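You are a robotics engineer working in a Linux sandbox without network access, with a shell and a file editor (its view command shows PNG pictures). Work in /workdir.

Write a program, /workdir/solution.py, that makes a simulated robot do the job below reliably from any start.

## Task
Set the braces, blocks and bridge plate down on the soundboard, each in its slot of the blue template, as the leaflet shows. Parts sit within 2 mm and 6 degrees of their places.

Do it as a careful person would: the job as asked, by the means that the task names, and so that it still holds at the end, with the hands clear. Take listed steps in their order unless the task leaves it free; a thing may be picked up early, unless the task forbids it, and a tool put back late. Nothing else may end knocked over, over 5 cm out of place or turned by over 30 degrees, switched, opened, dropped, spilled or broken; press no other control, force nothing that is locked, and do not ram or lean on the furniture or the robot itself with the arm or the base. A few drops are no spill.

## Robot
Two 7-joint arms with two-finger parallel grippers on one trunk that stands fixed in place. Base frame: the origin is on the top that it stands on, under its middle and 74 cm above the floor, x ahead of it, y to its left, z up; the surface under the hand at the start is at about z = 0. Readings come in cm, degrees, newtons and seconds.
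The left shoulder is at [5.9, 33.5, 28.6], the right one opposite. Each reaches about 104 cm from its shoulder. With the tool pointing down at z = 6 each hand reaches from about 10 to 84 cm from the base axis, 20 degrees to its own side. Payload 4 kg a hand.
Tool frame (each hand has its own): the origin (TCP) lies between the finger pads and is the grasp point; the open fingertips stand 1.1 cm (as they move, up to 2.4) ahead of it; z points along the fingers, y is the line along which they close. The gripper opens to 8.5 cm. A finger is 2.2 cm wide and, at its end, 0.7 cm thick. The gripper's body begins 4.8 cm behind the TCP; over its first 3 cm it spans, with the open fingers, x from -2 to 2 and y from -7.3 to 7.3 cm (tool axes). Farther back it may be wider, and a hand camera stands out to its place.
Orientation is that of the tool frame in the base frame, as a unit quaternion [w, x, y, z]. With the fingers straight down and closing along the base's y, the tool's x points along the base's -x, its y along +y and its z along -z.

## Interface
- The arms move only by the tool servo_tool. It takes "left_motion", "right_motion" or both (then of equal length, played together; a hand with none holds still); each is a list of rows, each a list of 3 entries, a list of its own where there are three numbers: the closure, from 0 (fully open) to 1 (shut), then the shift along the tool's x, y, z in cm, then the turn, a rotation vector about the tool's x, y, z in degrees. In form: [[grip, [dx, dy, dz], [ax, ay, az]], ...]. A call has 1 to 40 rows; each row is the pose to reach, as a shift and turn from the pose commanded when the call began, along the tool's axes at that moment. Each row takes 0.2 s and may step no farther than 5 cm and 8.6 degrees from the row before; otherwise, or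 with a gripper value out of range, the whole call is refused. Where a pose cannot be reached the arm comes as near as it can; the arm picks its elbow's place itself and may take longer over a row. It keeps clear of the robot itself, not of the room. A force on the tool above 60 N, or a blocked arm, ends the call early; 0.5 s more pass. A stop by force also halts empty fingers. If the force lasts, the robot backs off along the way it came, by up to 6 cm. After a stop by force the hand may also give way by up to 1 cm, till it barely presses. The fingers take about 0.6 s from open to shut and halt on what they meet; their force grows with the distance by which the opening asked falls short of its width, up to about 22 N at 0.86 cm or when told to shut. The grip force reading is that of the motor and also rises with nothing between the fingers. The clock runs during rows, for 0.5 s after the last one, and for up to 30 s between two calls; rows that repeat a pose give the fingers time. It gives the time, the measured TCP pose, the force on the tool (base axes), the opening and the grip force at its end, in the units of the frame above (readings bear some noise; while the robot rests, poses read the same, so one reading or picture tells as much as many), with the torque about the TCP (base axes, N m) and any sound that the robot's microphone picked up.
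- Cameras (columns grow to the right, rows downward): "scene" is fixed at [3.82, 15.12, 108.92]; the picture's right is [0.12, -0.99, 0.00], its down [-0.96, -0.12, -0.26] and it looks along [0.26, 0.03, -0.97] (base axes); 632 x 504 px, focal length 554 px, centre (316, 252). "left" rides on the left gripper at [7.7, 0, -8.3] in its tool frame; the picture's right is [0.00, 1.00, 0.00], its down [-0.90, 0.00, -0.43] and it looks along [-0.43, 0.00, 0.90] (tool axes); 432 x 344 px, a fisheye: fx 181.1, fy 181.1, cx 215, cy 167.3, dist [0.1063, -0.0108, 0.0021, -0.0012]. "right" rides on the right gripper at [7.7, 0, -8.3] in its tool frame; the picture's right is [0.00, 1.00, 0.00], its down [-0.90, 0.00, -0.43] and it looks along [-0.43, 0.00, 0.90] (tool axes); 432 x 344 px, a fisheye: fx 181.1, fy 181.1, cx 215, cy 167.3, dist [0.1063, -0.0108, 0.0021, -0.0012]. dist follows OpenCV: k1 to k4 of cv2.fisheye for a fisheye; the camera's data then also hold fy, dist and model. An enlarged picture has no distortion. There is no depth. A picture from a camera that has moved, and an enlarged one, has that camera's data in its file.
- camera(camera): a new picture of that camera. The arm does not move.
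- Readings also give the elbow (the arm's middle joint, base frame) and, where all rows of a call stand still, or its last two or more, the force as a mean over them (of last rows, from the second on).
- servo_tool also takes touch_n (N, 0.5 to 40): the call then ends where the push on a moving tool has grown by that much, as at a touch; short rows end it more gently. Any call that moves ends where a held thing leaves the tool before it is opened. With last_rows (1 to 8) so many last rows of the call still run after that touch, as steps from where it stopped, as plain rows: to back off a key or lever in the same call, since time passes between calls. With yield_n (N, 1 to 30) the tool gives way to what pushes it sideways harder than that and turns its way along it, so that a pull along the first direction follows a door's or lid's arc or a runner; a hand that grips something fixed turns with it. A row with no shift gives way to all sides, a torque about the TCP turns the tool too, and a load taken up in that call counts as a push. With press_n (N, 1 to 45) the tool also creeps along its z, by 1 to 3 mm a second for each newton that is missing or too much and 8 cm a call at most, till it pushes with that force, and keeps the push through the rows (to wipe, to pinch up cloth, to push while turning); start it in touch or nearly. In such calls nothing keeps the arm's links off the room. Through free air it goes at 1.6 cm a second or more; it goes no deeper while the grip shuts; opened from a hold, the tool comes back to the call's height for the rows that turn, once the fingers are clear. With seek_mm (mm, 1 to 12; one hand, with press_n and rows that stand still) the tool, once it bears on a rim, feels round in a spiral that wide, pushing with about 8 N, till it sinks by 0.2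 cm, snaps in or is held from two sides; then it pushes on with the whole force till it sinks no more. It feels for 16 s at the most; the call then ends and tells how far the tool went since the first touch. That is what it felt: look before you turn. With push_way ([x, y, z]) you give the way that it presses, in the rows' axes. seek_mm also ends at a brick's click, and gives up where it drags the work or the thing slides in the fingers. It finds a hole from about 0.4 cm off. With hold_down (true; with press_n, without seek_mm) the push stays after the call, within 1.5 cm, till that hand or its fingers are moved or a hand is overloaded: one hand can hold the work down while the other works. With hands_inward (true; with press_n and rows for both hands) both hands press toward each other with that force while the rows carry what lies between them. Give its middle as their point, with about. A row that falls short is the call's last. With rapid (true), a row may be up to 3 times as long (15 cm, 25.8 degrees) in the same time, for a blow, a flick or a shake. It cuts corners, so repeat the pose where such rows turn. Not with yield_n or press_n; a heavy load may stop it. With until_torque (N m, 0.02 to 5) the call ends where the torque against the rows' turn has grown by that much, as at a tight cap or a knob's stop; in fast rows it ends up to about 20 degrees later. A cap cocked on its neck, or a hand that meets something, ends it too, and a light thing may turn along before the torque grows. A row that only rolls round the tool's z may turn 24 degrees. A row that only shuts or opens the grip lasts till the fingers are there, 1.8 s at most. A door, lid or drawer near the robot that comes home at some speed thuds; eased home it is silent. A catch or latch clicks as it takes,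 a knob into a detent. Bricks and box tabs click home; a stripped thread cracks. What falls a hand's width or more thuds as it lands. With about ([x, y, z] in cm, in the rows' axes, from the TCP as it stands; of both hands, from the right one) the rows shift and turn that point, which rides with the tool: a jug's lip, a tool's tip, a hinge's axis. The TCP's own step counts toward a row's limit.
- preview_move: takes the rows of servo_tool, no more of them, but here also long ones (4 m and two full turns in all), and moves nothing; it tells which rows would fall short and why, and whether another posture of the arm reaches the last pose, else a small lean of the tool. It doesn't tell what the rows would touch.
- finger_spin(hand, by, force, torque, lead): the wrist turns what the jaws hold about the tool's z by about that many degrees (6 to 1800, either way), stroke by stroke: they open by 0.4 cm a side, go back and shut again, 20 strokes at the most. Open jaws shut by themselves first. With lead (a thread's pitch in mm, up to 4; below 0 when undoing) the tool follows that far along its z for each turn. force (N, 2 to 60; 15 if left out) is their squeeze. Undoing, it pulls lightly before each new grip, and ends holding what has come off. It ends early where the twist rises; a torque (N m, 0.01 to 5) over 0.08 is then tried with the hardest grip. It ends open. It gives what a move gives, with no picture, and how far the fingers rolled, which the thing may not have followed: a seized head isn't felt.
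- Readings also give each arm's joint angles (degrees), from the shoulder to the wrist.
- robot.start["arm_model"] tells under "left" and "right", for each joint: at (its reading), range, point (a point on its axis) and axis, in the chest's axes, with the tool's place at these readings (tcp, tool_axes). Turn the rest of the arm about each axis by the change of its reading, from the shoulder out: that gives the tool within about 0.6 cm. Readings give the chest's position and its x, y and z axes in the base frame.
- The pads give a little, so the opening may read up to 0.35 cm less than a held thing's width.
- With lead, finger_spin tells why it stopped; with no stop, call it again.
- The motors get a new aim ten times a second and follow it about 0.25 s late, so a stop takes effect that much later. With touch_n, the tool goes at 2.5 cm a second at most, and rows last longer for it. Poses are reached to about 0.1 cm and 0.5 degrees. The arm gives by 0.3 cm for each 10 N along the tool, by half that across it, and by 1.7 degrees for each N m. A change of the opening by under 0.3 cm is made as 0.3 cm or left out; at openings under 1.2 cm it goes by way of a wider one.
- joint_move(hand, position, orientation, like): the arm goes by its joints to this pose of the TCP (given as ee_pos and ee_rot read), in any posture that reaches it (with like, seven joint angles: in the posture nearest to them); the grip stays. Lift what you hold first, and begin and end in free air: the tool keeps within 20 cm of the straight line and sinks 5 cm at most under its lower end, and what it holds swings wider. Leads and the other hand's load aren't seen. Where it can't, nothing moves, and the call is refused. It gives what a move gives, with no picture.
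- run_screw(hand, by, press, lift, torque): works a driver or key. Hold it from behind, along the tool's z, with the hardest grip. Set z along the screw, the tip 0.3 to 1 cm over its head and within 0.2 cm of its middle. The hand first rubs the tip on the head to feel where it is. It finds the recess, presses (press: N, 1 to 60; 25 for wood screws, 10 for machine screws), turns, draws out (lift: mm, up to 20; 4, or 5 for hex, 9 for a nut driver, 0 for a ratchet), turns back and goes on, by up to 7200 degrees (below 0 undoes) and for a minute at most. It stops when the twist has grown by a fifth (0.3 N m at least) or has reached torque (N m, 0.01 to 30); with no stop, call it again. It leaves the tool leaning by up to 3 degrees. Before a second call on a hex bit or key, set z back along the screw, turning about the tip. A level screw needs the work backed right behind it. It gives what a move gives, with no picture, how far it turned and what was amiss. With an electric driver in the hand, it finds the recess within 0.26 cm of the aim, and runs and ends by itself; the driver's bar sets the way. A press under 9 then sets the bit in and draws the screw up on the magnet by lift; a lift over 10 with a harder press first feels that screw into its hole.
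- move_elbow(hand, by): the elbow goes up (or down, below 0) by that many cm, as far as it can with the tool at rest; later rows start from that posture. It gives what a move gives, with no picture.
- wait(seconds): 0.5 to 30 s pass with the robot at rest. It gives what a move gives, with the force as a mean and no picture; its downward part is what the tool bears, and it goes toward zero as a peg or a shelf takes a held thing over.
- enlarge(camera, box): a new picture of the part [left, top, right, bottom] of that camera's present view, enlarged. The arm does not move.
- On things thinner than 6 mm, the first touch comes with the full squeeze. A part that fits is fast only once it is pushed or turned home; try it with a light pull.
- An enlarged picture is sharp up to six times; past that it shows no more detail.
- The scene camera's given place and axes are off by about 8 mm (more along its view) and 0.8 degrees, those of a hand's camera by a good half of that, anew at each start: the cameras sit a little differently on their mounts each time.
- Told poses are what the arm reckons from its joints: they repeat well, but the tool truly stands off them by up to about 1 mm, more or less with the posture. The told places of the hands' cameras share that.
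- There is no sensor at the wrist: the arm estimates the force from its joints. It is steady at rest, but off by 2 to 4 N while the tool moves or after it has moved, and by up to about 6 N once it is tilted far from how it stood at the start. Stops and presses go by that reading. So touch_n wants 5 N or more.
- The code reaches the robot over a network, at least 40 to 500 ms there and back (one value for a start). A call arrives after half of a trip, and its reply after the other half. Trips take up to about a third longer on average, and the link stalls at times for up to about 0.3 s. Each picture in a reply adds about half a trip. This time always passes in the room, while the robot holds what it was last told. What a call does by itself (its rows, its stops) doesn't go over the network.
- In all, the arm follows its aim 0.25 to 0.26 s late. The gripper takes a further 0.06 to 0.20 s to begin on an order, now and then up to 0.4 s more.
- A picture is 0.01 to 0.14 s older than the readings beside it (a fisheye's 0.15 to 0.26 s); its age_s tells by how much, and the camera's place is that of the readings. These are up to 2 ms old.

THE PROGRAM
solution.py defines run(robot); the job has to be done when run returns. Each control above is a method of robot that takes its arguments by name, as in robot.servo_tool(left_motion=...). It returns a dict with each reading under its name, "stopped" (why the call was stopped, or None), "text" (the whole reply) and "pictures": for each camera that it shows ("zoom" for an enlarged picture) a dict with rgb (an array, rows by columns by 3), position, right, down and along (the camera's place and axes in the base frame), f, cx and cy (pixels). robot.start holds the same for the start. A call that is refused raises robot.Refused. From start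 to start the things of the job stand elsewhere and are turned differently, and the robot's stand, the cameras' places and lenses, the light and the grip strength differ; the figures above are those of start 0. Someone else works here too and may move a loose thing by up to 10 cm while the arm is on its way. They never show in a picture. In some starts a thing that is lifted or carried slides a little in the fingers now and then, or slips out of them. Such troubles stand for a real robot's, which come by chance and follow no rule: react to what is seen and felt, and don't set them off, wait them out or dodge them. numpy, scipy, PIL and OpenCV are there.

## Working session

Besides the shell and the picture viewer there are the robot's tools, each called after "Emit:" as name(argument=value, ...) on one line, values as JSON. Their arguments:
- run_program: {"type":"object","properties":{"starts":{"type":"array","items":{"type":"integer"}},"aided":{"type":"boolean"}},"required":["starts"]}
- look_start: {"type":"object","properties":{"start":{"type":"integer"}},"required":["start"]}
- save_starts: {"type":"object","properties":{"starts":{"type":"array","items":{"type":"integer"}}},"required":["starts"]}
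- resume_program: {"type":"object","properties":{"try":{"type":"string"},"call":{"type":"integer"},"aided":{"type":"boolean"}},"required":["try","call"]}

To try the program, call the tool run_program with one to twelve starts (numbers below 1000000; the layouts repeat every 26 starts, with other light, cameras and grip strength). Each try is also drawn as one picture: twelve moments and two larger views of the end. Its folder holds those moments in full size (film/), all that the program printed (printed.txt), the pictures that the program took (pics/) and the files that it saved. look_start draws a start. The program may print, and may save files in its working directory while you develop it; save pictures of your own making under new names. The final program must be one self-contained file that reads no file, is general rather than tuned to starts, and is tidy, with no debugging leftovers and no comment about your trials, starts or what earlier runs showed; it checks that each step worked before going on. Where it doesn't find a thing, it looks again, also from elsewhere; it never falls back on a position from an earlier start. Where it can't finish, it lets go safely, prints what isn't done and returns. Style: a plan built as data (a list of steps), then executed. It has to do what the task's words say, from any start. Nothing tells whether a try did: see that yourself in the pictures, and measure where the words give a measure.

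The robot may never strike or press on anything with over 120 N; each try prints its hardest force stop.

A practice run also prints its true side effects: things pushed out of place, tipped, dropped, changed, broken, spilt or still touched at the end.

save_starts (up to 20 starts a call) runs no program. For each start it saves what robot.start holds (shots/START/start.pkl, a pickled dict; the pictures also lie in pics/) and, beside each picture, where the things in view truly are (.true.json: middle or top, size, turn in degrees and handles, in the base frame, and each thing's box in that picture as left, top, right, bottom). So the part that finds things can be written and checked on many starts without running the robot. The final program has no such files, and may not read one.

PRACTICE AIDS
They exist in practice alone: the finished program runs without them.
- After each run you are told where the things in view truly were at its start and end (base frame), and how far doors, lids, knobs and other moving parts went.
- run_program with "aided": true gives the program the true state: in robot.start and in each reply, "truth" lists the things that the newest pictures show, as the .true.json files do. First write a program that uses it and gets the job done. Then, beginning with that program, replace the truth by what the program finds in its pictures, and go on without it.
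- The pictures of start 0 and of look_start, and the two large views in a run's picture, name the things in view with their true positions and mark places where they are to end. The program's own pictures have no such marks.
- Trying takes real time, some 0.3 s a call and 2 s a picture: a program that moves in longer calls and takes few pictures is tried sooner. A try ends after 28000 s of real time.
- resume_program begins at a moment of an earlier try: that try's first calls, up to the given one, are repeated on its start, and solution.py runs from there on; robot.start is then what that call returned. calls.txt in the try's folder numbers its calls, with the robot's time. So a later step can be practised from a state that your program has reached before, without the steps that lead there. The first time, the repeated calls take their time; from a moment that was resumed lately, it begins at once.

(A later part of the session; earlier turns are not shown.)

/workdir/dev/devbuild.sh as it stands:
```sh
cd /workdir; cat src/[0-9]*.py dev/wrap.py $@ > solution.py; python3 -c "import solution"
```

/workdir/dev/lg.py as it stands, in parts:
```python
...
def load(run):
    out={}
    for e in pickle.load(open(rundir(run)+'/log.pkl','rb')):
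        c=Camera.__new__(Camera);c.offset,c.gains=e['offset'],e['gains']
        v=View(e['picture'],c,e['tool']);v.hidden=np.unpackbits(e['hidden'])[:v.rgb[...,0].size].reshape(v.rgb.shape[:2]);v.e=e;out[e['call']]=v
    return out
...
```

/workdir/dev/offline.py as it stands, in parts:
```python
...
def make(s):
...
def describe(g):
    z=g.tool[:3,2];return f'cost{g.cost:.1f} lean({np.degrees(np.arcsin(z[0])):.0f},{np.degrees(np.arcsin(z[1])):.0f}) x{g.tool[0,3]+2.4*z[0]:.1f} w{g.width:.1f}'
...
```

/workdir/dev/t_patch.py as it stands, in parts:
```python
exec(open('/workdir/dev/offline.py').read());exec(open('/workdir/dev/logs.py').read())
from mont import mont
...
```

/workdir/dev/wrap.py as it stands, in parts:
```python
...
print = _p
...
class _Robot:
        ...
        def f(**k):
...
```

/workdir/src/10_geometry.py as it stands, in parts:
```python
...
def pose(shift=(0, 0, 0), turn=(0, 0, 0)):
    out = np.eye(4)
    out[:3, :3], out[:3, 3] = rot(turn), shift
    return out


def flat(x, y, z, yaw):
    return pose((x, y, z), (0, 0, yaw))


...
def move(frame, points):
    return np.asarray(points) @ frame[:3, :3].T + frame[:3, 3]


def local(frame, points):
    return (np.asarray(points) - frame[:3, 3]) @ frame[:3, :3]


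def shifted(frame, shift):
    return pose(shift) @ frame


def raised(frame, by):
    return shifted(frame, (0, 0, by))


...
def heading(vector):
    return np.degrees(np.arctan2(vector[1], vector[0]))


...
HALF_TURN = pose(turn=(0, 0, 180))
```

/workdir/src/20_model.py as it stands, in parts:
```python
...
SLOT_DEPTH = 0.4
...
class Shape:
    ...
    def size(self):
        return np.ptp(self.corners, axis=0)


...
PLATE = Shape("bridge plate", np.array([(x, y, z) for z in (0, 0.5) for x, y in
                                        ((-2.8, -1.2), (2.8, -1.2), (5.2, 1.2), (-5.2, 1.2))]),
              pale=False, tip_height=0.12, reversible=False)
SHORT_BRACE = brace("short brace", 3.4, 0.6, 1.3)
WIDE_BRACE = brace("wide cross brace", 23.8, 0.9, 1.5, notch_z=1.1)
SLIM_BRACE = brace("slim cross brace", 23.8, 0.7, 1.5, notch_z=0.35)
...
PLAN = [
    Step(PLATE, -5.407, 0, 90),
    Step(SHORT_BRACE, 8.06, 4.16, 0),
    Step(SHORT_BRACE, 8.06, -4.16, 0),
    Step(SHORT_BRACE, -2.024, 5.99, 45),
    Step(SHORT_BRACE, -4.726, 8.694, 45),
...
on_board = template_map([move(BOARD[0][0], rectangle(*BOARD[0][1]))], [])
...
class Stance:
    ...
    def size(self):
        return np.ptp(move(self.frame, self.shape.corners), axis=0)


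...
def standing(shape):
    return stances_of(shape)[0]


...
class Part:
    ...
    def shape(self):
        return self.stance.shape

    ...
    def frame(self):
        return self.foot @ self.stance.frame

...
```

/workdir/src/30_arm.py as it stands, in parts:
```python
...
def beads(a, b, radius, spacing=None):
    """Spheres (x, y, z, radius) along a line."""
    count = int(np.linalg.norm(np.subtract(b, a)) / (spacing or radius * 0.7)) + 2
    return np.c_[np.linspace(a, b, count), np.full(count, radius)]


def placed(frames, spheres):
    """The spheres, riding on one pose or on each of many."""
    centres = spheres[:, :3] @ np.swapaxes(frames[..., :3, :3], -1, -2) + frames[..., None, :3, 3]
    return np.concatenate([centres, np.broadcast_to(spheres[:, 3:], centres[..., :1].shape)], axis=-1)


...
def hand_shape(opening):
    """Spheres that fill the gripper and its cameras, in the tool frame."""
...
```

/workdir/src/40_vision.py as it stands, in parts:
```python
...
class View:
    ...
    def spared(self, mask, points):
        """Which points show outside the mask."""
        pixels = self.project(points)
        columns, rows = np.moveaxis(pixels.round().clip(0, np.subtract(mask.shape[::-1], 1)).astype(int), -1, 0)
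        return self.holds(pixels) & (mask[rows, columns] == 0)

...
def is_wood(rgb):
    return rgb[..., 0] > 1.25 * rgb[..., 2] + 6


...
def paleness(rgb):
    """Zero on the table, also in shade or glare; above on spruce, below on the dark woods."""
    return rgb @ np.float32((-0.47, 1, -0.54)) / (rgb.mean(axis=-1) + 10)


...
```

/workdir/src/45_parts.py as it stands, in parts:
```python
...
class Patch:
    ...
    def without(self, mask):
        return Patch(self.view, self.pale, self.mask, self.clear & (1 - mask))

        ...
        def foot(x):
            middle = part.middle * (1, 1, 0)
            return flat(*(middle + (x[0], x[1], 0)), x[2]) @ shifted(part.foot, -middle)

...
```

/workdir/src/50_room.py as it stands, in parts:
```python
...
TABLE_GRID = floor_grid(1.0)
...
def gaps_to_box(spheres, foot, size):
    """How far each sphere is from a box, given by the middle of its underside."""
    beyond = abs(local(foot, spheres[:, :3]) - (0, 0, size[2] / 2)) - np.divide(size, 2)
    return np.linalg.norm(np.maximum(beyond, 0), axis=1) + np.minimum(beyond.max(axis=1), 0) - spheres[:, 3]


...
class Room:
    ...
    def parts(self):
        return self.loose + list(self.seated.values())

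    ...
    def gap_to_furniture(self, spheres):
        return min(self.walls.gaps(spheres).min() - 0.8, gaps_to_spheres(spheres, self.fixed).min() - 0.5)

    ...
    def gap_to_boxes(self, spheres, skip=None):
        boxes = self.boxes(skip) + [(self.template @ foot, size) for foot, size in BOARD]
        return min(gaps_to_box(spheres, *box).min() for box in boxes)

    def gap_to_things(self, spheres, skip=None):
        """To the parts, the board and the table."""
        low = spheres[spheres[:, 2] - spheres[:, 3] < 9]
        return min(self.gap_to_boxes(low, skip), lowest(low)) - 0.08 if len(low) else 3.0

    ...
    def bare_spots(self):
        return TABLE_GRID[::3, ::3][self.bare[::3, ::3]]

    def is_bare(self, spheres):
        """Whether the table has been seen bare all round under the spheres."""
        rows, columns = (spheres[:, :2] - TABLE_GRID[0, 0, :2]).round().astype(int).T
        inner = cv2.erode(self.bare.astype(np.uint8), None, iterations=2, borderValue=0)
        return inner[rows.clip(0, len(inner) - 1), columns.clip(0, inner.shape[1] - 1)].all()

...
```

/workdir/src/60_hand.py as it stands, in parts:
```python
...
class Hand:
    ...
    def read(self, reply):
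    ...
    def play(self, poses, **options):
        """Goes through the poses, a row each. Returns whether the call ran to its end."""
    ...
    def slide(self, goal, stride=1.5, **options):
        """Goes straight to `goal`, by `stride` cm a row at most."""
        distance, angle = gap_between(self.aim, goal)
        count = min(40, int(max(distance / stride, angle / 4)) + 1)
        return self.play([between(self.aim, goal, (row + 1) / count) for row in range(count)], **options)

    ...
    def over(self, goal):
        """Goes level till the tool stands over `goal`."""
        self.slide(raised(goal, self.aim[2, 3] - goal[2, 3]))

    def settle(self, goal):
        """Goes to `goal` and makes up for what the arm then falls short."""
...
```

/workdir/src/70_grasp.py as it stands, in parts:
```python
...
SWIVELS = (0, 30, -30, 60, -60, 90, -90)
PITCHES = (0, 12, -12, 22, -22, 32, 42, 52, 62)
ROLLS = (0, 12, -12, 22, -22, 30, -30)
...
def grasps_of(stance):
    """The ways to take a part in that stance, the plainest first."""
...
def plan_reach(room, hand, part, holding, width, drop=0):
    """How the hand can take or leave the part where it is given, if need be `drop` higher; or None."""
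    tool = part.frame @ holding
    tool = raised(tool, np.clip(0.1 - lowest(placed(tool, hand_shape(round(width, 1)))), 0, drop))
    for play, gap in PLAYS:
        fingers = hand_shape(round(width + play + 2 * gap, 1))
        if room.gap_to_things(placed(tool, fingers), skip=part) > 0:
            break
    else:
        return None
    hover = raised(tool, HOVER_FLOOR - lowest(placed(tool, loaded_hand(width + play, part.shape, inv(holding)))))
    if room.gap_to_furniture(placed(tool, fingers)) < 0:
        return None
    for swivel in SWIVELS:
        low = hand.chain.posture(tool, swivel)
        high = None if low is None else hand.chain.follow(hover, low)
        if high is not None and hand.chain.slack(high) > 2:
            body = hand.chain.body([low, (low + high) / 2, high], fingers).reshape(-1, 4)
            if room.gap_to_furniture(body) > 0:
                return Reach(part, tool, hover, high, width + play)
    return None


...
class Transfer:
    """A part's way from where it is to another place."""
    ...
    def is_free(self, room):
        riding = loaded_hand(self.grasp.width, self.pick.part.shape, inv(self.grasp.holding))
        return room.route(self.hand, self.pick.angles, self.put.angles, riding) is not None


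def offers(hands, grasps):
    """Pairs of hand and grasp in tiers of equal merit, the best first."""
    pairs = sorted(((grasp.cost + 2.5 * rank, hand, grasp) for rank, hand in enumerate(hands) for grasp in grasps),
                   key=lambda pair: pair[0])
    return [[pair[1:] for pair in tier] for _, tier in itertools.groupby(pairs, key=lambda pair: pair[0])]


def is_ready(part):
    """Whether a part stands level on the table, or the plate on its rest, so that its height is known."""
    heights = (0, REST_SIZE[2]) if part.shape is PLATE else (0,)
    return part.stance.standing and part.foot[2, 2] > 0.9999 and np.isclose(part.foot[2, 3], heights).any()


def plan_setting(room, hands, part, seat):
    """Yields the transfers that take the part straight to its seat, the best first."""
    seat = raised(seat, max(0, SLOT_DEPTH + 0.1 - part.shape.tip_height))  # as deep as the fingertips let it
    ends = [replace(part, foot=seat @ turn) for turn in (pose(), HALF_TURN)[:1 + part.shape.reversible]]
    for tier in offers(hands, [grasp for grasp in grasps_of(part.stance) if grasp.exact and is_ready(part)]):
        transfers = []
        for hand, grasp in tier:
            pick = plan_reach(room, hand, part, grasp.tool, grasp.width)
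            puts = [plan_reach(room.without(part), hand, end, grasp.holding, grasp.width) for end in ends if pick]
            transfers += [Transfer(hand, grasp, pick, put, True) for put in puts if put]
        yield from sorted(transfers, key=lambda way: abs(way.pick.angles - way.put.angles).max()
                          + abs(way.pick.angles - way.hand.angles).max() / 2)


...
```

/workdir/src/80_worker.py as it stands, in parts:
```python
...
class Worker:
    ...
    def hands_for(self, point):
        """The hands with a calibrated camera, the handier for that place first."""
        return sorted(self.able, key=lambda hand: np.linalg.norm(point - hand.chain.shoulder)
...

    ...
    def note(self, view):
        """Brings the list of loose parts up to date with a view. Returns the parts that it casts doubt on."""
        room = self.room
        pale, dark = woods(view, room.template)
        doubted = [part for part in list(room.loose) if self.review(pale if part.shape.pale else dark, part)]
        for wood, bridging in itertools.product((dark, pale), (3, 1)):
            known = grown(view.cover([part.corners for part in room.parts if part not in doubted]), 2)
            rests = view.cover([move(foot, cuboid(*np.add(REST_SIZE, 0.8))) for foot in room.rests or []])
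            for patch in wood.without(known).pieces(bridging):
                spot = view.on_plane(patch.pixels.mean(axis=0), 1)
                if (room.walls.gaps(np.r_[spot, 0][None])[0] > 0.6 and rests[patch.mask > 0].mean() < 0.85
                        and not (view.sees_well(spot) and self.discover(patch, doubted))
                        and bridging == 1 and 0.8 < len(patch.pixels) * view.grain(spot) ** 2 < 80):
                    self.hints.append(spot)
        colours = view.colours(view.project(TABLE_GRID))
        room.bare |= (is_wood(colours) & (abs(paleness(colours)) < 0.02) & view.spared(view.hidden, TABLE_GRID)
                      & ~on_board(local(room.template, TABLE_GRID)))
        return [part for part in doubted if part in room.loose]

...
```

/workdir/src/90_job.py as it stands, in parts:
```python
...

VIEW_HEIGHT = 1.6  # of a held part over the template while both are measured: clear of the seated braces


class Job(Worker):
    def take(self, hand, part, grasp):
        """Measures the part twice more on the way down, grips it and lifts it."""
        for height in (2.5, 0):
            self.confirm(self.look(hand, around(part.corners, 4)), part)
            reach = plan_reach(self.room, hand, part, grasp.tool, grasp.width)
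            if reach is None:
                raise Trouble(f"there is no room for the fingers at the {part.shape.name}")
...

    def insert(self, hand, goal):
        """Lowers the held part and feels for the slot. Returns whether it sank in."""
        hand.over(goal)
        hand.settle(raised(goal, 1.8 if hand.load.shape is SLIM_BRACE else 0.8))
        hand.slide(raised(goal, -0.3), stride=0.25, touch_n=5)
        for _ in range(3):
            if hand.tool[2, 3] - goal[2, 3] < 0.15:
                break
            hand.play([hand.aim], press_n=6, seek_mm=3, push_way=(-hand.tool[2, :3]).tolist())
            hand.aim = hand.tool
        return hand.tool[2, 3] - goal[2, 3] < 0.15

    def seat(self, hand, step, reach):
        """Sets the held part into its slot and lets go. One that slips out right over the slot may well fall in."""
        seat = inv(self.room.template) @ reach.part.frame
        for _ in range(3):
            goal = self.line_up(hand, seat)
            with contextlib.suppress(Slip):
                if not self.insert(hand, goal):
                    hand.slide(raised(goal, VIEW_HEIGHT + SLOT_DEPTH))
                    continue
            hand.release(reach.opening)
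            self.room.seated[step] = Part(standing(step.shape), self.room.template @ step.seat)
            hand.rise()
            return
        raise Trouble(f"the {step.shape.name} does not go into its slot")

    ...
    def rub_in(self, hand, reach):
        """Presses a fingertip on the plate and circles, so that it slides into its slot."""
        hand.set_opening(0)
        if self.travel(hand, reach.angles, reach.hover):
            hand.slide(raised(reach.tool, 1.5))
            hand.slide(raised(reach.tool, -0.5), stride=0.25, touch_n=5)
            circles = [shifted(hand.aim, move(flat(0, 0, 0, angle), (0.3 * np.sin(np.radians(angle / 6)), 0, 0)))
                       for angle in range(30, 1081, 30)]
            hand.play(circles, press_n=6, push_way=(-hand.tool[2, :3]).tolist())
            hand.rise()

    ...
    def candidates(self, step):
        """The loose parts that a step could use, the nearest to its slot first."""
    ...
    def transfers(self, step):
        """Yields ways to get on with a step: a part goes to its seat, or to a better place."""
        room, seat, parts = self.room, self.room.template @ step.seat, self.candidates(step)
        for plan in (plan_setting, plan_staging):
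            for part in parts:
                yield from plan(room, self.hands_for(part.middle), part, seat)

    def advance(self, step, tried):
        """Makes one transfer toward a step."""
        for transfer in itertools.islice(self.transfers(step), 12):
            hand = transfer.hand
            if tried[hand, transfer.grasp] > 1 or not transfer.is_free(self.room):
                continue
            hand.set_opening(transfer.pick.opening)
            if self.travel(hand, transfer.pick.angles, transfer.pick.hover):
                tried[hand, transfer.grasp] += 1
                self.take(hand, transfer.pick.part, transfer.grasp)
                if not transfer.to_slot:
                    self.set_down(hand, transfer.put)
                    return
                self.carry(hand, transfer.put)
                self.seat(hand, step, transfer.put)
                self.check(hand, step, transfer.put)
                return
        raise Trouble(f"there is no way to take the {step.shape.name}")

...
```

View /tmp/a.png

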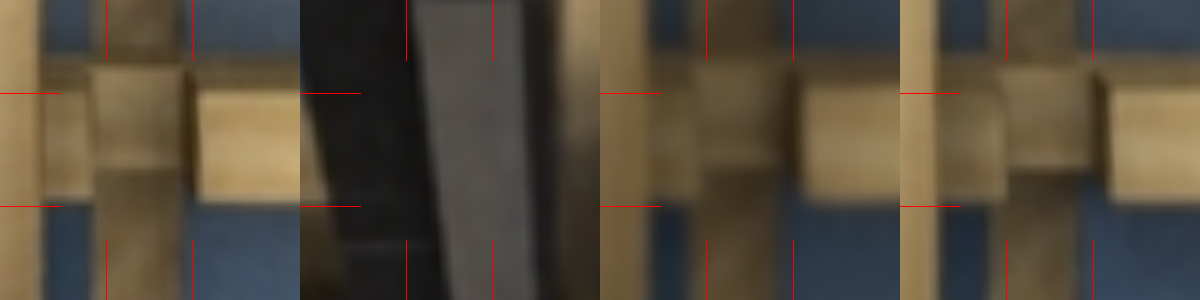

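```bash
cd /workdir; python3 - <<'E'
def sub(f,a,b):
    s=open(f).read(); assert s.count(a)==1,(f,a,s.count(a)); open(f,'w').write(s.replace(a,b))
s=open('src/90_job.py').read()
a=s.index('    def insert('); b=s.index('    def seat(')
s=s[:a]+'''    def insert(self, hand, goal):
        """Lowers the held part and feels for the slot. Returns whether it sank in."""
        def sunk():
            return hand.tool[2, 3] - goal[2, 3] < 0.15

        joint = JOINT_EDGES if hand.load.shape is SLIM_BRACE else ()
        hand.over(goal)
        hand.settle(raised(goal, 1.8 if joint else 0.8))
        for edge in joint:
            hand.play(circling(raised(goal, edge + 0.1), radius=0.12, sinking=0.3))
        hand.slide(raised(goal, -0.3), stride=0.25, touch_n=5)
        if not sunk():
            hand.slide(goal, stride=0.1, touch_n=7)
        for _ in range(2):
            if not sunk():
                hand.play([hand.aim], press_n=6, seek_mm=2, push_way=(-hand.tool[2, :3]).tolist())
                hand.aim = hand.tool
        return sunk()

'''+s[b:]
s=s.replace('''            circles = [shifted(hand.aim, move(flat(0, 0, 0, angle), (0.3 * np.sin(np.radians(angle / 6)), 0, 0)))
                       for angle in range(30, 1081, 30)]
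            hand.play(circles, press_n=6,''','''            hand.play(circling(hand.aim, radius=0.3), press_n=6,''')
s=s.replace('''clear of the seated braces

''','''clear of the seated braces
JOINT_EDGES = (1.5, 0.75, SLOT_DEPTH)  # heights over its seat at which the slim brace could catch on an edge


def circling(start, radius, sinking=0):
    """Poses on a level spiral that widens and narrows again, while it sinks by that much."""
    return [shifted(start, move(flat(0, 0, -sinking * share, 1440 * share), (radius * np.sin(np.pi * share), 0, 0)))
            for share in np.linspace(0, 1, 37)]

''')
s=s.replace('''        for plan in (plan_setting, plan_staging):
            for part in parts:
                yield from plan(room, self.hands_for(part.middle), part, seat)
''','''        for part in parts:
            yield from plan_setting(room, self.hands_for(part.middle), part, seat)
        for part in parts[:2]:
            yield from itertools.islice(plan_staging(room, self.hands_for(part.middle), part, seat), 6)
        for part in parts[:1]:
            near = [other for other in room.loose if other is not part and gap_of(part, other) < 7]
            for other in sorted(near, key=lambda other: gap_of(part, other))[:3]:
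                yield from itertools.islice(plan_clearing(room, self.hands_for(other.middle), other, part), 3)
''').replace('for transfer in itertools.islice(self.transfers(step), 12):','for transfer in self.transfers(step):').replace('yield from plan_setting(room, self.hands_for(part.middle), part, seat)','yield from itertools.islice(plan_setting(room, self.hands_for(part.middle), part, seat), 4)')
s=s.replace('a part goes to its seat, or to a better place."""','its part goes to the seat or to a better place, or a neighbour yields."""')
open('src/90_job.py','w').write(s)

s=open('src/70_grasp.py').read()
a=s.index('def plan_setting(')
s=s[:a]+'''def seatings(room, hands, part, seat):
    """Yields, in tiers of equal merit, each hand and grasp that can put the part into the seat, and how."""
    seat = raised(seat, max(0, SLOT_DEPTH + 0.1 - part.shape.tip_height))  # as deep as the fingertips let it
    ends = [Part(standing(part.shape), seat @ turn) for turn in (pose(), HALF_TURN)[:1 + part.shape.reversible]]
    for tier in offers(hands, [grasp for grasp in grasps_of(standing(part.shape)) if grasp.exact]):
        yield [(hand, grasp, put) for (hand, grasp), end in itertools.product(tier, ends)
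               if (put := plan_reach(room.without(part), hand, end, grasp.holding, grasp.width))]


def plan_setting(room, hands, part, seat):
    """Yields the transfers that take the part straight to its seat, the best first."""
    for tier in seatings(room, hands, part, seat) if is_ready(part) else []:
        transfers = [Transfer(hand, grasp, pick, put, True) for hand, grasp, put in tier
                     if (pick := plan_reach(room, hand, part, grasp.tool, grasp.width))]
        yield from sorted(transfers, key=lambda way: abs(way.pick.angles - way.put.angles).max()
                          + abs(way.pick.angles - way.hand.angles).max() / 2)


def free_places(room, size, near):
    """Yields poses on bare table at which a thing of that size would stand clear of all else, the nearest first."""
    spots, end = room.bare_spots(), (size[0] / 2, 0, 0)
    footprint = beads(end, np.negative(end), 2.4 + size[1] / 2, 1.5)
    for spot in spots[np.argsort(np.linalg.norm(spots - near, axis=1))][:250]:
        for yaw in range(0, 360, 45):
            spheres = placed(flat(*spot, yaw), footprint)
            if room.is_bare(spheres) and room.gap_to_boxes(spheres) > 0 and room.gap_to_furniture(spheres) > 6:
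                yield flat(*spot, yaw)


def plan_puts(room, hand, part, holding, width, places):
    """Yields the ways to leave a held part at one of the places: standing if the grasp allows, else as it lay."""
    for stance in dict.fromkeys((standing(part.shape), part.stance)):
        if (stance.frame @ holding)[2, 2] < -0.3:
            ends = (replace(part, stance=stance, foot=place) for place in places)
            yield from filter(None, (plan_reach(room, hand, end, holding, width, drop=1.1) for end in ends))


def plan_moves(room, hands, part, places):
    """Yields the transfers that stand the part at one of the places."""
    places = list(itertools.islice(places, 60))
    picks = ((hand, grasp, pick) for hand, grasp in itertools.chain(*offers(hands, grasps_of(part.stance)))
             if grasp.holding[2, 2] < -0.3 and (pick := plan_reach(room, hand, part, grasp.tool, grasp.width)))
    for hand, grasp, pick in itertools.islice(picks, 40):
        put = next(plan_puts(room.without(part), hand, part, grasp.holding, grasp.width, places), None)
        if put and put.part.stance.standing:
            yield Transfer(hand, grasp, pick, put, False)


def plan_staging(room, hands, part, seat):
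    """Yields the transfers that stand the part at a free place from which it can go to the seat."""
    def leads_on(place):
        return any(plan_reach(others, hand, Part(standing(part.shape), place), grasp.tool, grasp.width)
                   for hand, grasp, _ in onward)

    others = room.without(part)
    onward = list(itertools.islice(itertools.chain.from_iterable(seatings(room, hands, part, seat)), 6))
    places = free_places(others, part.shape.size, (part.middle + seat[:3, 3]) / 2)
    return plan_moves(room, hands, part, filter(leads_on, places)) if onward else []


def gap_of(part, other):
    """How far the other part is from the middle of this one."""
    return gaps_to_box(np.r_[part.middle, 0][None], other.foot, other.stance.size)[0]


def plan_clearing(room, hands, other, part):
    """Yields the transfers that take the other part well away from this one."""
    places = free_places(room.without(other), other.shape.size, other.middle)
    return plan_moves(room, hands, other, (place for place in places
                                           if gap_of(part, Part(standing(other.shape), place)) > 10))
'''
s=s.replace('''        fingers = hand_shape(round(width + play + 2 * gap, 1))
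        if room.gap_to_things(placed(tool, fingers), skip=part) > 0:
            break
''','''        fingers = hand_shape(round(width + play + 2 * gap, 1))
        if room.gap_to_things(placed(tool, fingers), skip=part) > 0 < room.gap_to_furniture(placed(tool, fingers)):
            break
''').replace('''    if room.gap_to_furniture(placed(tool, fingers)) < 0:
        return None
''','').replace('''        if room.gap_to_things(placed(tool, fingers), skip=part) > 0 < room.gap_to_furniture(placed(tool, fingers)):
''','''        spheres = placed(tool, fingers)
        if room.gap_to_things(spheres, skip=part) > 0 and room.gap_to_furniture(spheres) > 0:
''').replace('PITCHES = (0, 12, -12, 22, -22, 32, 42, 52, 62)','PITCHES = (0, 12, -12, 22, -22, 32, 42, 52, 62, 68)')
open('src/70_grasp.py','w').write(s)
E
cat > dev/t_plan.py <<'E'
exec(open('/workdir/dev/offline.py').read())
for s in map(int,sys.argv[1:]):
    j=make(s);room=j.room;t0=time.time();out=[]
    for step in PLAN:
        t=time.time()
        if not j.candidates(step): room.seated[step]=Part(standing(step.shape),room.template@step.seat);continue
        for n in range(4):
            tr=next((tr for tr in j.transfers(step) if tr.is_free(room)),None)
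            if tr is None: out.append(f'NONE {PLAN.index(step)} {step.shape.name} {time.time()-t:.0f}s');room.loose.remove(j.candidates(step)[0]);break
            room.loose.remove(tr.pick.part)
            if tr.to_slot:
                if tr.grasp.cost>4.5 or time.time()-t>8: out.append(f'{PLAN.index(step)} {tr.hand.name} {describe(tr.grasp)} {time.time()-t:.0f}s')
                break
            room.loose.append(tr.put.part);out.append(f'stage {PLAN.index(step)} {tr.pick.part.shape.name} {tr.hand.name} {describe(tr.grasp)} to {tr.put.part.foot[:2,3]}')
        room.seated[step]=Part(standing(step.shape),room.template@step.seat)
    print(s,'%.0fs'%(time.time()-t0),' | '.join(out),flush=True)
E
(timeout 500 python3 dev/t_plan.py 2 0 1 3 4 5 6 7 8 9 10 11 12 > /tmp/p1.txt 2>&1 &  timeout 500 python3 dev/t_plan.py 13 14 15 16 17 18 19 20 21 22 23 24 25 > /tmp/p2.txt 2>&1; wait); cat /tmp/p1.txt /tmp/p2.txt | cut -c1-420
```

```text
2 4s stage 5 short brace left cost5.2 lean(-12,-12) x-0.4 w0.6 to [14. 51.]
0 8s stage 7 wide cross brace left cost9.5 lean(20,-22) x0.6 w0.9 to [32. 36.] | stage 10 short tone bar left cost12.5 lean(-47,22) x-0.4 w0.6 to [29. 27.]
1 5s stage 8 slim cross brace left cost5.5 lean(0,-12) x-3.0 w0.7 to [35. 12.] | stage 13 neck block left cost5.2 lean(52,-0) x0.4 w2.6 to [17.  0.]
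3 8s stage 6 short brace left cost3.0 lean(0,0) x0.0 w3.4 to [47. 12.]
4 1s 
5 1s 
6 1s 
7 3s stage 10 short tone bar left cost7.3 lean(0,22) x0.0 w0.6 to [32. 21.]
8 8s stage 5 short brace right cost4.2 lean(-0,-12) x-0.0 w3.4 to [29. 21.] | stage 6 short brace left cost3.0 lean(0,0) x0.0 w3.4 to [41. 24.] | stage 10 short tone bar left cost4.0 lean(0,-12) x0.0 w0.6 to [35. 33.]
9 2s 2 left cost7.0 lean(-68,0) x0.3 w0.6 1s
10 2s 
11 1s 
12 3s stage 8 slim cross brace left cost4.0 lean(0,12) x0.0 w0.7 to [35. 12.]
13 5s stage 7 wide cross brace left cost12.0 lean(-29,22) x2.4 w0.9 to [32. 27.]
14 1s 
15 7s 5 left cost5.2 lean(52,-0) x0.4 w0.6 2s | NONE 7 wide cross brace 3s
16 1s 
17 2s 
18 2s 8 right cost5.0 lean(-12,0) x7.1 w0.7 1s
19 7s stage 6 short brace left cost5.8 lean(-0,-22) x-0.0 w3.4 to [35. 12.]
20 3s stage 10 short tone bar left cost10.5 lean(29,-22) x0.6 w0.6 to [29. 21.]
21 5s stage 9 long tone bar left cost7.3 lean(0,22) x0.0 w0.6 to [35. 33.]
22 3s stage 12 tail block right cost6.0 lean(12,12) x0.4 w1.4 to [29. 21.]
23 9s stage 9 long tone bar right cost10.0 lean(11,22) x-2.6 w0.6 to [32. 27.] | stage 13 neck block left cost7.8 lean(0,42) x0.0 w4.6 to [29. 24.]
24 2s 
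25 1s 
```

```bash
cd /workdir; cat > /tmp/t5.py <<'E'
exec(open('/workdir/dev/offline.py').read())
j=make(15);room=j.room
print(room.walls.sides, room.walls.leaflet[[0,-1]])
room.loose=[p for p in room.loose if p.shape not in (PLATE,SHORT_BRACE)]
for p in room.loose: print(p.shape.name,p.middle,round(heading(p.foot[:2,0])))
p=[p for p in room.loose if p.shape is WIDE_BRACE][0]
res=[]
for g in grasps_of(p.stance):
    tool=p.frame@g.tool;sp=placed(tool,hand_shape(1.6))
    res.append((min(room.gap_to_things(sp,skip=p),room.gap_to_furniture(sp)),room.gap_to_things(sp,skip=p),room.gap_to_furniture(sp),describe(g),[plan_reach(room,h,p,g.tool,g.width) is not None for h in j.hands]))
for r in sorted(res,key=lambda r:-r[0])[:8]: print('%.2f %.2f %.2f'%r[:3],*r[3:])
print(sum(any(r[4]) for r in res))
E
timeout 200 python3 /tmp/t5.py
```

```text
[(array([1., 0., 0.]), np.float64(74.5)), (array([0., 1., 0.]), np.float64(54.50000000000001)), (array([ 0., -1.,  0.]), np.float64(71.5))] [[ 57.5 -71.5]
 [ 74.5  48.5]]
wide cross brace [42.1 49.1  0.8] 12
slim cross brace [39.7 33.1  0.8] 0
transverse bar [37.1 24.   0.8] 26
long tone bar [11.5  6.6  0.7] -12
short tone bar [10.7 21.6  0.7] 1
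neck block [20.6 46.4  2.5] 95
tail block [46.7 19.9  2.5] 83
0.55 0.55 0.74 cost8.0 lean(42,-0) x-7.0 w0.9 [False, False]
0.55 0.55 1.00 cost8.9 lean(52,-0) x-7.1 w0.9 [False, False]
0.48 0.55 0.48 cost7.7 lean(52,-0) x-4.6 w0.9 [False, False]
0.44 0.55 0.44 cost7.0 lean(32,-0) x-6.9 w0.9 [False, False]
0.36 0.36 1.95 cost10.8 lean(65,12) x0.2 w0.9 [False, False]
0.36 0.36 1.64 cost11.6 lean(65,12) x1.7 w0.9 [False, False]
0.36 0.36 2.26 cost11.6 lean(65,12) x-1.3 w0.9 [False, False]
0.36 0.36 1.32 cost12.3 lean(65,12) x3.2 w0.9 [False, True]
149
```

View /workdir/shots/15/pics/000_scene.png

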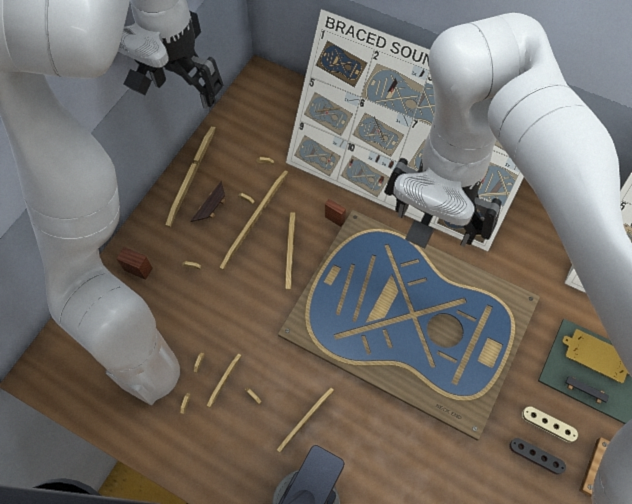

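```bash
cd /workdir; cat > /tmp/t6.py <<'E'
exec(open('/workdir/dev/offline.py').read())
j=make(15);room=j.room
room.loose=[p for p in room.loose if p.shape not in (PLATE,SHORT_BRACE)]
for s in PLAN[:7]: room.seated[s]=Part(standing(s.shape),room.template@s.seat)
p=[p for p in room.loose if p.shape is WIDE_BRACE][0];seat=room.template@PLAN[7].seat
pl=list(free_places(room.without(p),p.shape.size,(p.middle+seat[:3,3])/2));print(len(pl),[(f[:2,3].tolist(),round(heading(f[:2,0]))) for f in pl[:10]], room.rests[0][:2,3],len(room.bare_spots()))
for g in grasps_of(p.stance):
    for h in j.hands:
        if plan_reach(room,h,p,g.tool,g.width) and g.cost<12: print(h.name,describe(g),end='; ')
E
timeout 200 python3 /tmp/t6.py | cut -c1-1500
```

```text
2 [([20.0, 21.0], 45), ([20.0, 21.0], -135)] [38.1 41.8] 432
left cost4.8 lean(0,12) x-1.5 w0.9; left cost4.8 lean(-0,12) x-1.5 w0.9; left cost5.2 lean(12,12) x0.4 w0.9; left cost5.5 lean(0,12) x-3.0 w0.9; left cost5.5 lean(-0,12) x-3.0 w0.9; left cost6.0 lean(12,12) x1.9 w0.9; left cost6.0 lean(12,12) x-1.1 w0.9; left cost6.0 lean(12,12) x0.4 w0.9; left cost6.2 lean(21,12) x0.6 w0.9; left cost6.5 lean(0,12) x-5.0 w0.9; left cost6.5 lean(-0,12) x-5.0 w0.9; left cost6.7 lean(-12,12) x-3.4 w0.9; left cost6.7 lean(12,12) x-2.6 w0.9; left cost6.8 lean(12,12) x1.9 w0.9; left cost6.8 lean(12,12) x-1.1 w0.9; left cost7.0 lean(21,12) x2.1 w0.9; left cost7.5 lean(12,12) x-2.6 w0.9; left cost7.5 lean(-12,12) x-3.4 w0.9; left cost7.7 lean(21,12) x0.6 w0.9; left cost7.7 lean(21,12) x3.6 w0.9; left cost7.7 lean(-12,12) x-5.4 w0.9; left cost7.7 lean(12,12) x-4.6 w0.9; left cost7.8 lean(0,12) x-7.5 w0.9; left cost7.8 lean(-0,12) x-7.5 w0.9; left cost8.4 lean(21,12) x2.1 w0.9; left cost8.5 lean(12,12) x-4.6 w0.9; left cost8.5 lean(-12,12) x-5.4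 w0.9; left cost8.7 lean(-21,12) x-5.6 w0.9; right cost8.9 lean(41,12) x-1.0 w0.9; left cost8.9 lean(-12,12) x-7.9 w0.9; left cost9.2 lean(21,12) x3.6 w0.9; right cost9.2 lean(50,12) x0.4 w0.9; left cost9.5 lean(-20,22) x-0.6 w0.9; left cost9.5 lean(20,22) x0.6 w0.9; right cost9.7 lean(41,12) x-2.5 w0.9; left cost9.7 lean(-31,12) x-5.6 w0.9; right cost9.7 lean(31,12) x-4.4 w0.9; left cost9.8 lean(-12,12) x-7.9 w0.9; right cost9.9 lean(50,12) x1.9 w0.9; right cost9.9 lean(50,12) x-1.1 w0.9; left cost9.9 lean(-21,
```

```bash
cd /workdir; python3 - <<'E'
def sub(f,a,b):
    s=open(f).read(); assert s.count(a)==1,(f,a,s.count(a)); open(f,'w').write(s.replace(a,b))
s=open('src/70_grasp.py').read()
a=s.index('def free_places('); b=s.index('def plan_puts(')
s=s[:a]+'''def free_places(room, size, near):
    """Yields poses on bare table at which a thing of that size would stand clear, the roomy and near ones first."""
    spots, end = room.bare_spots(), (size[0] / 2, 0, 0)
    spots = spots[np.argsort(np.linalg.norm(spots - near, axis=1))][:250]
    for (gap, furniture_gap), spot, yaw in itertools.product(((2.4, 6), (1.0, 4)), spots, range(0, 360, 30)):
        spheres = placed(flat(*spot, yaw), beads(end, np.negative(end), gap + size[1] / 2, 1.0))
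        if room.is_bare(spheres) and room.gap_to_boxes(spheres) > 0 and room.gap_to_furniture(spheres) > furniture_gap:
            yield flat(*spot, yaw)


'''+s[b:]
open('src/70_grasp.py','w').write(s)
sub('src/80_worker.py','''        room.bare |= (is_wood(colours) & (abs(paleness(colours)) < 0.02) & view.spared(view.hidden, TABLE_GRID)
                      & ~on_board(local(room.template, TABLE_GRID)))
''','''        table = is_wood(colours) & (abs(paleness(colours)) < 0.02) | ~view.spared(known, TABLE_GRID)
        room.bare |= table & view.spared(view.hidden, TABLE_GRID) & ~on_board(local(room.template, TABLE_GRID))
''')
E
timeout 300 python3 dev/t_plan.py 15 0 13 | cut -c1-400; sh dev/devbuild.sh
```

```text
15 8s 5 left cost5.2 lean(52,-0) x0.4 w0.6 2s | stage 7 wide cross brace left cost4.8 lean(0,12) x-1.5 w0.9 to [35. 30.]
0 11s stage 7 wide cross brace left cost9.5 lean(20,-22) x0.6 w0.9 to [32. 36.] | stage 10 short tone bar left cost12.5 lean(-47,22) x-0.4 w0.6 to [29. 27.]
13 6s stage 7 wide cross brace left cost12.0 lean(-29,22) x2.4 w0.9 to [32. 27.]
```

Emit:
run_program(starts=[2,15,6,7,8,9], aided=true)

```text
start 2: the program ran to its end; ended at 1600 s after 867 calls; force stops 0; side effects: none; picture: runs/017_start2/film.png
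truly, at the start (base frame, cm): wide cross brace middle [24.7, 62.0, 0.8], turned 0.0 degrees; slim cross brace middle [-12.8, 44.8, 0.8], turned -90.0 degrees; transverse bar middle [28.0, 54.6, 0.9], turned 9.0 degrees; long tone bar middle [27.9, 59.4, 0.7], turned -3.0 degrees; short tone bar middle [4.2, 65.8, 0.7], turned -3.0 degrees; short brace middle [10.9, 72.8, 0.7], turned 175.0 degrees; short brace middle [34.9, 67.2, 0.7], turned 161.0 degrees; short brace middle [4.3, 48.2, 0.7], turned -175.0 degrees; short brace middle [27.7, 48.6, 0.7], turned -104.0 degrees; short brace middle [0.8, 44.2, 0.7], turned -45.0 degrees; neck block middle [21.7, 48.0, 2.5], turned 43.0 degrees; tail block middle [4.6, 71.4, 2.5], turned 154.0 degrees; bridge plate middle [22.3, 66.9, 1.1], turned -81.0 degrees; base plate middle [28.9, -6.4, 2.2], turned -90.0 degrees; leaflet middle [49.1, -18.2, 13.3], turned -90.0 degrees; bar magnet middle [22.4, -6.4, 1.8], turned -90.0 degrees
truly, at the end (base frame, cm): wide cross brace middle [-8.4, 21.8, 0.8], turned 150.0 degrees; slim cross brace middle [-12.8, 44.8, 0.8], turned -90.0 degrees; transverse bar middle [28.0, 54.6, 0.9], turned 9.0 degrees; long tone bar middle [27.9, 59.4, 0.7], turned -3.0 degrees; short tone bar middle [4.2, 65.8, 0.7], turned -3.0 degrees; short brace middle [14.7, 25.9, 2.1], turned 46.0 degrees; short brace middle [29.4, 28.6, 2.1], turned 135.0 degrees; short brace middle [26.7, 25.8, 2.1], turned -44.0 degrees; short brace middle [24.9, 15.8, 2.1], turned 90.0 degrees; short brace middle [16.5, 15.8, 2.1], turned 91.0 degrees; short brace middle [12.0, 28.5, 2.1], turned -135.0 degrees; neck block middle [21.7, 48.0, 2.5], turned 43.0 degrees; tail block middle [4.6, 71.4, 2.5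], turned 154.0 degrees; bridge plate middle [20.7, 29.2, 1.7], turned -90.0 degrees

start 15: the program ran to its end; ended at 1434 s after 768 calls; force stops 0; side effects: none; picture: runs/017_start15/film.png
truly, at the start (base frame, cm): wide cross brace middle [42.1, 49.1, 0.8], turned 12.0 degrees; slim cross brace middle [39.7, 33.1, 0.8], turned 0.0 degrees; transverse bar middle [37.1, 24.0, 0.9], turned 26.0 degrees; long tone bar middle [11.5, 6.6, 0.7], turned -12.0 degrees; short tone bar middle [10.7, 21.6, 0.7], turned 1.0 degrees; short brace middle [25.7, 38.2, 0.7], turned -72.0 degrees; short brace middle [4.4, 25.2, 0.7], turned 14.0 degrees; short brace middle [11.2, 27.0, 0.7], turned -168.0 degrees; short brace middle [10.8, 16.1, 0.7], turned -105.0 degrees; short brace middle [51.6, 38.0, 0.7], turned -70.0 degrees; short brace middle [42.5, 36.8, 0.7], turned -91.0 degrees; neck block middle [20.6, 46.4, 2.5], turned 5.0 degrees; tail block middle [46.7, 19.9, 2.5], turned -7.0 degrees; bridge plate middle [38.1, 41.8, 1.1], turned -92.0 degrees; plate rest middle [38.1, 41.8, 0.4], turned -92.0 degrees; leaflet middle [63.2, 13.4, 13.3], turned -89.0 degrees
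truly, at the end (base frame, cm): wide cross brace middle [34.1, 0.4, 2.2], turned -45.0 degrees; slim cross brace middle [37.3, 0.4, 2.2], turned -135.0 degrees; transverse bar middle [35.7, -11.8, 2.2], turned 0.0 degrees; long tone bar middle [36.3, 8.5, 2.2], turned 11.0 degrees; short tone bar middle [34.4, 11.3, 2.2], turned 11.0 degrees; short brace middle [27.0, 3.5, 2.1], turned -135.0 degrees; short brace middle [29.8, 0.8, 2.1], turned -135.0 degrees; short brace middle [31.6, -9.2, 2.1], turned 90.0 degrees; short brace middle [39.9, -9.2, 2.1], turned -90.0 degrees; short brace middle [44.4, 3.6, 2.1], turned -45.0 degrees; short brace middle [41.6, 0.9, 2.1], turned -45.0 degrees; neck block middle [35.7, -15.3, 4.0], turned -89.0 degrees; tail block middle [35.7, 14.6, 4.0], turned -89.0 degrees; bridge plate middle [35.7, 4.2, 1.7], turned -91.0 degrees

start 6: the program ran to its end; ended at 864 s after 643 calls; force stops 0; side effects: none; picture: runs/017_start6/film.png
truly, at the start (base frame, cm): wide cross brace middle [38.6, 18.8, 0.8], turned 0.0 degrees; slim cross brace middle [37.1, 23.6, 0.8], turned 0.0 degrees; transverse bar middle [42.5, 11.3, 0.9], turned -10.0 degrees; long tone bar middle [43.5, 15.6, 0.7], turned 6.0 degrees; short tone bar middle [49.9, 36.0, 0.7], turned 138.0 degrees; short brace middle [16.1, 26.0, 0.7], turned -178.0 degrees; short brace middle [26.3, 28.2, 0.7], turned -130.0 degrees; short brace middle [5.1, 16.3, 0.7], turned 82.0 degrees; short brace middle [14.9, 3.1, 0.7], turned -11.0 degrees; short brace middle [10.9, 26.3, 0.7], turned -176.0 degrees; short brace middle [34.6, 37.3, 0.7], turned 166.0 degrees; neck block middle [12.3, 15.1, 2.5], turned -109.0 degrees; tail block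 middle [21.7, 33.2, 2.5], turned -77.0 degrees; bridge plate middle [39.7, 30.2, 1.1], turned -127.0 degrees; leaflet middle [64.2, 0.2, 13.3], turned -92.0 degrees
truly, at the end (base frame, cm): wide cross brace middle [34.1, -9.6, 2.2], turned -45.0 degrees; slim cross brace middle [37.3, -9.6, 2.2], turned -135.0 degrees; transverse bar middle [35.7, -22.1, 2.3], turned 0.0 degrees; long tone bar middle [36.2, -1.5, 2.2], turned 11.0 degrees; short tone bar middle [34.4, 1.2, 2.2], turned 12.0 degrees; short brace middle [44.4, -6.5, 2.1], turned 135.0 degrees; short brace middle [41.7, -9.2, 2.1], turned 135.0 degrees; short brace middle [31.6, -19.2, 2.1], turned 90.0 degrees; short brace middle [39.9, -19.2, 2.1], turned 90.0 degrees; short brace middle [29.7, -9.2, 2.1], turned 45.0 degrees; short brace middle [27.0, -6.5, 2.1], turned 45.0 degrees; neck block middle [35.7, -25.3, 4.0], turned -90.0 degrees; tail block middle [35.7, 4.6, 4.0], turned -90.0 degrees; bridge plate middle [35.7, -5.8, 1.7], turned -90.0 degrees

start 7: the program ran to its end; ended at 2463 s after 1042 calls; force stops 0; side effects: none; picture: runs/017_start7/film.png
truly, at the start (base frame, cm): wide cross brace middle [40.6, 26.2, 0.8], turned 3.0 degrees; slim cross brace middle [41.5, 22.2, 0.8], turned -2.0 degrees; transverse bar middle [42.9, 19.1, 0.9], turned 1.0 degrees; long tone bar middle [46.9, 38.4, 0.7], turned -13.0 degrees; short tone bar middle [31.9, 40.0, 0.7], turned 13.0 degrees; short brace middle [51.1, 16.0, 0.7], turned -13.0 degrees; short brace middle [10.5, 4.1, 0.7], turned 48.0 degrees; short brace middle [38.8, 12.3, 0.7], turned -120.0 degrees; short brace middle [29.9, 17.4, 0.7], turned 143.0 degrees; short brace middle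 [22.4, 36.9, 0.7], turned -48.0 degrees; short brace middle [19.9, 31.9, 0.7], turned -174.0 degrees; neck block middle [21.3, 23.9, 2.5], turned 63.0 degrees; tail block middle [31.0, 31.9, 2.5], turned 54.0 degrees; bridge plate middle [43.2, 32.6, 1.1], turned -84.0 degrees; leaflet middle [64.7, 1.4, 13.3], turned -89.0 degrees; plate rest middle [43.2, 32.6, 0.4], turned -84.0 degrees
truly, at the end (base frame, cm): wide cross brace middle [34.0, -10.2, 2.3], turned -46.0 degrees; slim cross brace middle [35.0, 12.0, 0.8], turned 0.0 degrees; transverse bar middle [42.9, 19.1, 0.9], turned 1.0 degrees; long tone bar middle [46.9, 38.4, 0.7], turned -13.0 degrees; short tone bar middle [31.9, 40.0, 0.7], turned 13.0 degrees; short brace middle [44.4, -6.5, 2.1], turned -45.0 degrees; short brace middle [31.5, -19.2, 2.1], turned -90.0 degrees; short brace middle [39.8, -19.3, 2.1], turned -90.0 degrees; short brace middle [41.7, -9.2, 2.1], turned 135.0 degrees; short brace middle [27.0, -6.5, 2.1], turned -135.0 degrees; short brace middle [29.7, -9.2, 2.1], turned -136.0 degrees; neck block middle [21.3, 23.9, 2.5], turned 63.0 degrees; tail block middle [31.0, 31.9, 2.5], turned 54.0 degrees; bridge plate middle [35.8, -5.7, 1.7], turned -90.0 degrees

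start 8: the program ran to its end; ended at 966 s after 681 calls; force stops 0; side effects: none; picture: runs/017_start8/film.png
truly, at the start (base frame, cm): wide cross brace middle [41.4, 37.2, 0.8], turned -2.0 degrees; slim cross brace middle [39.7, 33.1, 0.8], turned 0.0 degrees; transverse bar middle [33.7, 27.8, 0.9], turned 14.0 degrees; long tone bar middle [5.0, 13.6, 0.7], turned -85.0 degrees; short tone bar middle [32.6, 49.1, 0.7], turned -178.0 degrees; short brace middle [45.1, 47.2, 0.7], turned -25.0 degrees; short brace middle [30.3, 41.1, 0.7], turned 54.0 degrees; short brace middle [15.7, 41.1, 0.7], turned -139.0 degrees; short brace middle [48.8, 22.3, 0.7], turned 72.0 degrees; short brace middle [54.4, 47.7, 0.7], turned -8.0 degrees; short brace middle [19.0, 22.4, 0.7], turned 115.0 degrees; neck block middle [14.2, 7.0, 2.5], turned 85.0 degrees; tail block middle [20.7, 37.9, 2.5], turned 54.0 degrees; bridge plate middle [42.1, 41.9, 1.1], turned -85.0 degrees; plate rest middle [42.1, 41.9, 0.4], turned -85.0 degrees; leaflet middle [63.3, 2.3, 13.3], turned -86.0 degrees
truly, at the end (base frame, cm): wide cross brace middle [34.1, 0.4, 2.2], turned -45.0 degrees; slim cross brace middle [37.3, 0.4, 2.2], turned -135.0 degrees; transverse bar middle [35.7, -12.1, 2.3], turned 0.0 degrees; long tone bar middle [36.2, 8.5, 2.2], turned 11.0 degrees; short tone bar middle [34.4, 11.3, 2.2], turned -169.0 degrees; short brace middle [44.4, 3.6, 2.1], turned -45.0 degrees; short brace middle [41.7, 0.8, 2.1], turned -45.0 degrees; short brace middle [29.8, 0.8, 2.1], turned 45.0 degrees; short brace middle [39.8, -9.2, 2.1], turned 90.0 degrees; short brace middle [27.0, 3.5, 2.1], turned -135.0 degrees; short brace middle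 [31.6, -9.2, 2.1], turned 90.0 degrees; neck block middle [35.7, -15.3, 4.0], turned 90.0 degrees; tail block middle [35.7, 14.7, 4.0], turned 90.0 degrees; bridge plate middle [35.7, 4.2, 1.7], turned -90.0 degrees

start 9: the program ran to its end; ended at 1512 s after 808 calls; force stops 0; side effects: none; picture: runs/017_start9/film.png
truly, at the start (base frame, cm): wide cross brace middle [35.7, 27.6, 0.8], turned -3.0 degrees; slim cross brace middle [39.6, 23.7, 0.8], turned 0.0 degrees; transverse bar middle [39.4, 18.9, 0.9], turned 7.0 degrees; long tone bar middle [18.8, 16.9, 0.7], turned 7.0 degrees; short tone bar middle [32.9, 11.5, 0.7], turned -15.0 degrees; short brace middle [16.4, 12.0, 0.7], turned -153.0 degrees; short brace middle [48.5, 12.2, 0.7], turned -102.0 degrees; short brace middle [10.2, 1.7, 0.7], turned -64.0 degrees; short brace middle [41.9, 12.4, 0.7], turned -128.0 degrees; short brace middle [11.7, 23.0, 0.7], turned -70.0 degrees; short brace middle [16.7, 29.2, 0.7], turned 145.0 degrees; neck block middle [30.6, 36.1, 2.5], turned -1.0 degrees; tail block middle [24.0, 21.7, 2.5], turned -104.0 degrees; bridge plate middle [43.3, 34.1, 1.1], turned -96.0 degrees; plate rest middle [43.3, 34.1, 0.4], turned -96.0 degrees; leaflet middle [64.4, 9.2, 13.3], turned -91.0 degrees
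truly, at the end (base frame, cm): wide cross brace middle [34.1, -9.5, 2.2], turned -45.0 degrees; slim cross brace middle [37.3, -9.5, 2.2], turned -135.0 degrees; transverse bar middle [35.7, -22.1, 2.3], turned 0.0 degrees; long tone bar middle [36.2, -1.5, 2.2], turned 11.0 degrees; short tone bar middle [34.4, 1.3, 2.2], turned 12.0 degrees; short brace middle [31.6, -19.3, 2.1], turned -90.0 degrees; short brace middle [41.7, -9.2, 2.1], turned -45.0 degrees; short brace middle [29.8, -9.2, 2.1], turned -135.0 degrees; short brace middle [39.9, -19.2, 2.1], turned -90.0 degrees; short brace middle [44.4, -6.5, 2.1], turned -44.0 degrees; short brace middle [27.1, -6.5, 2.1], turned 45.0 degrees; neck block middle [35.7, -25.3, 4.0], turned -89.0 degrees; tail block middle [35.7, 4.6, 4.0], turned -90.0 degrees; bridge plate middle [35.7, -5.8, 1.7], turned -90.0 degrees
```

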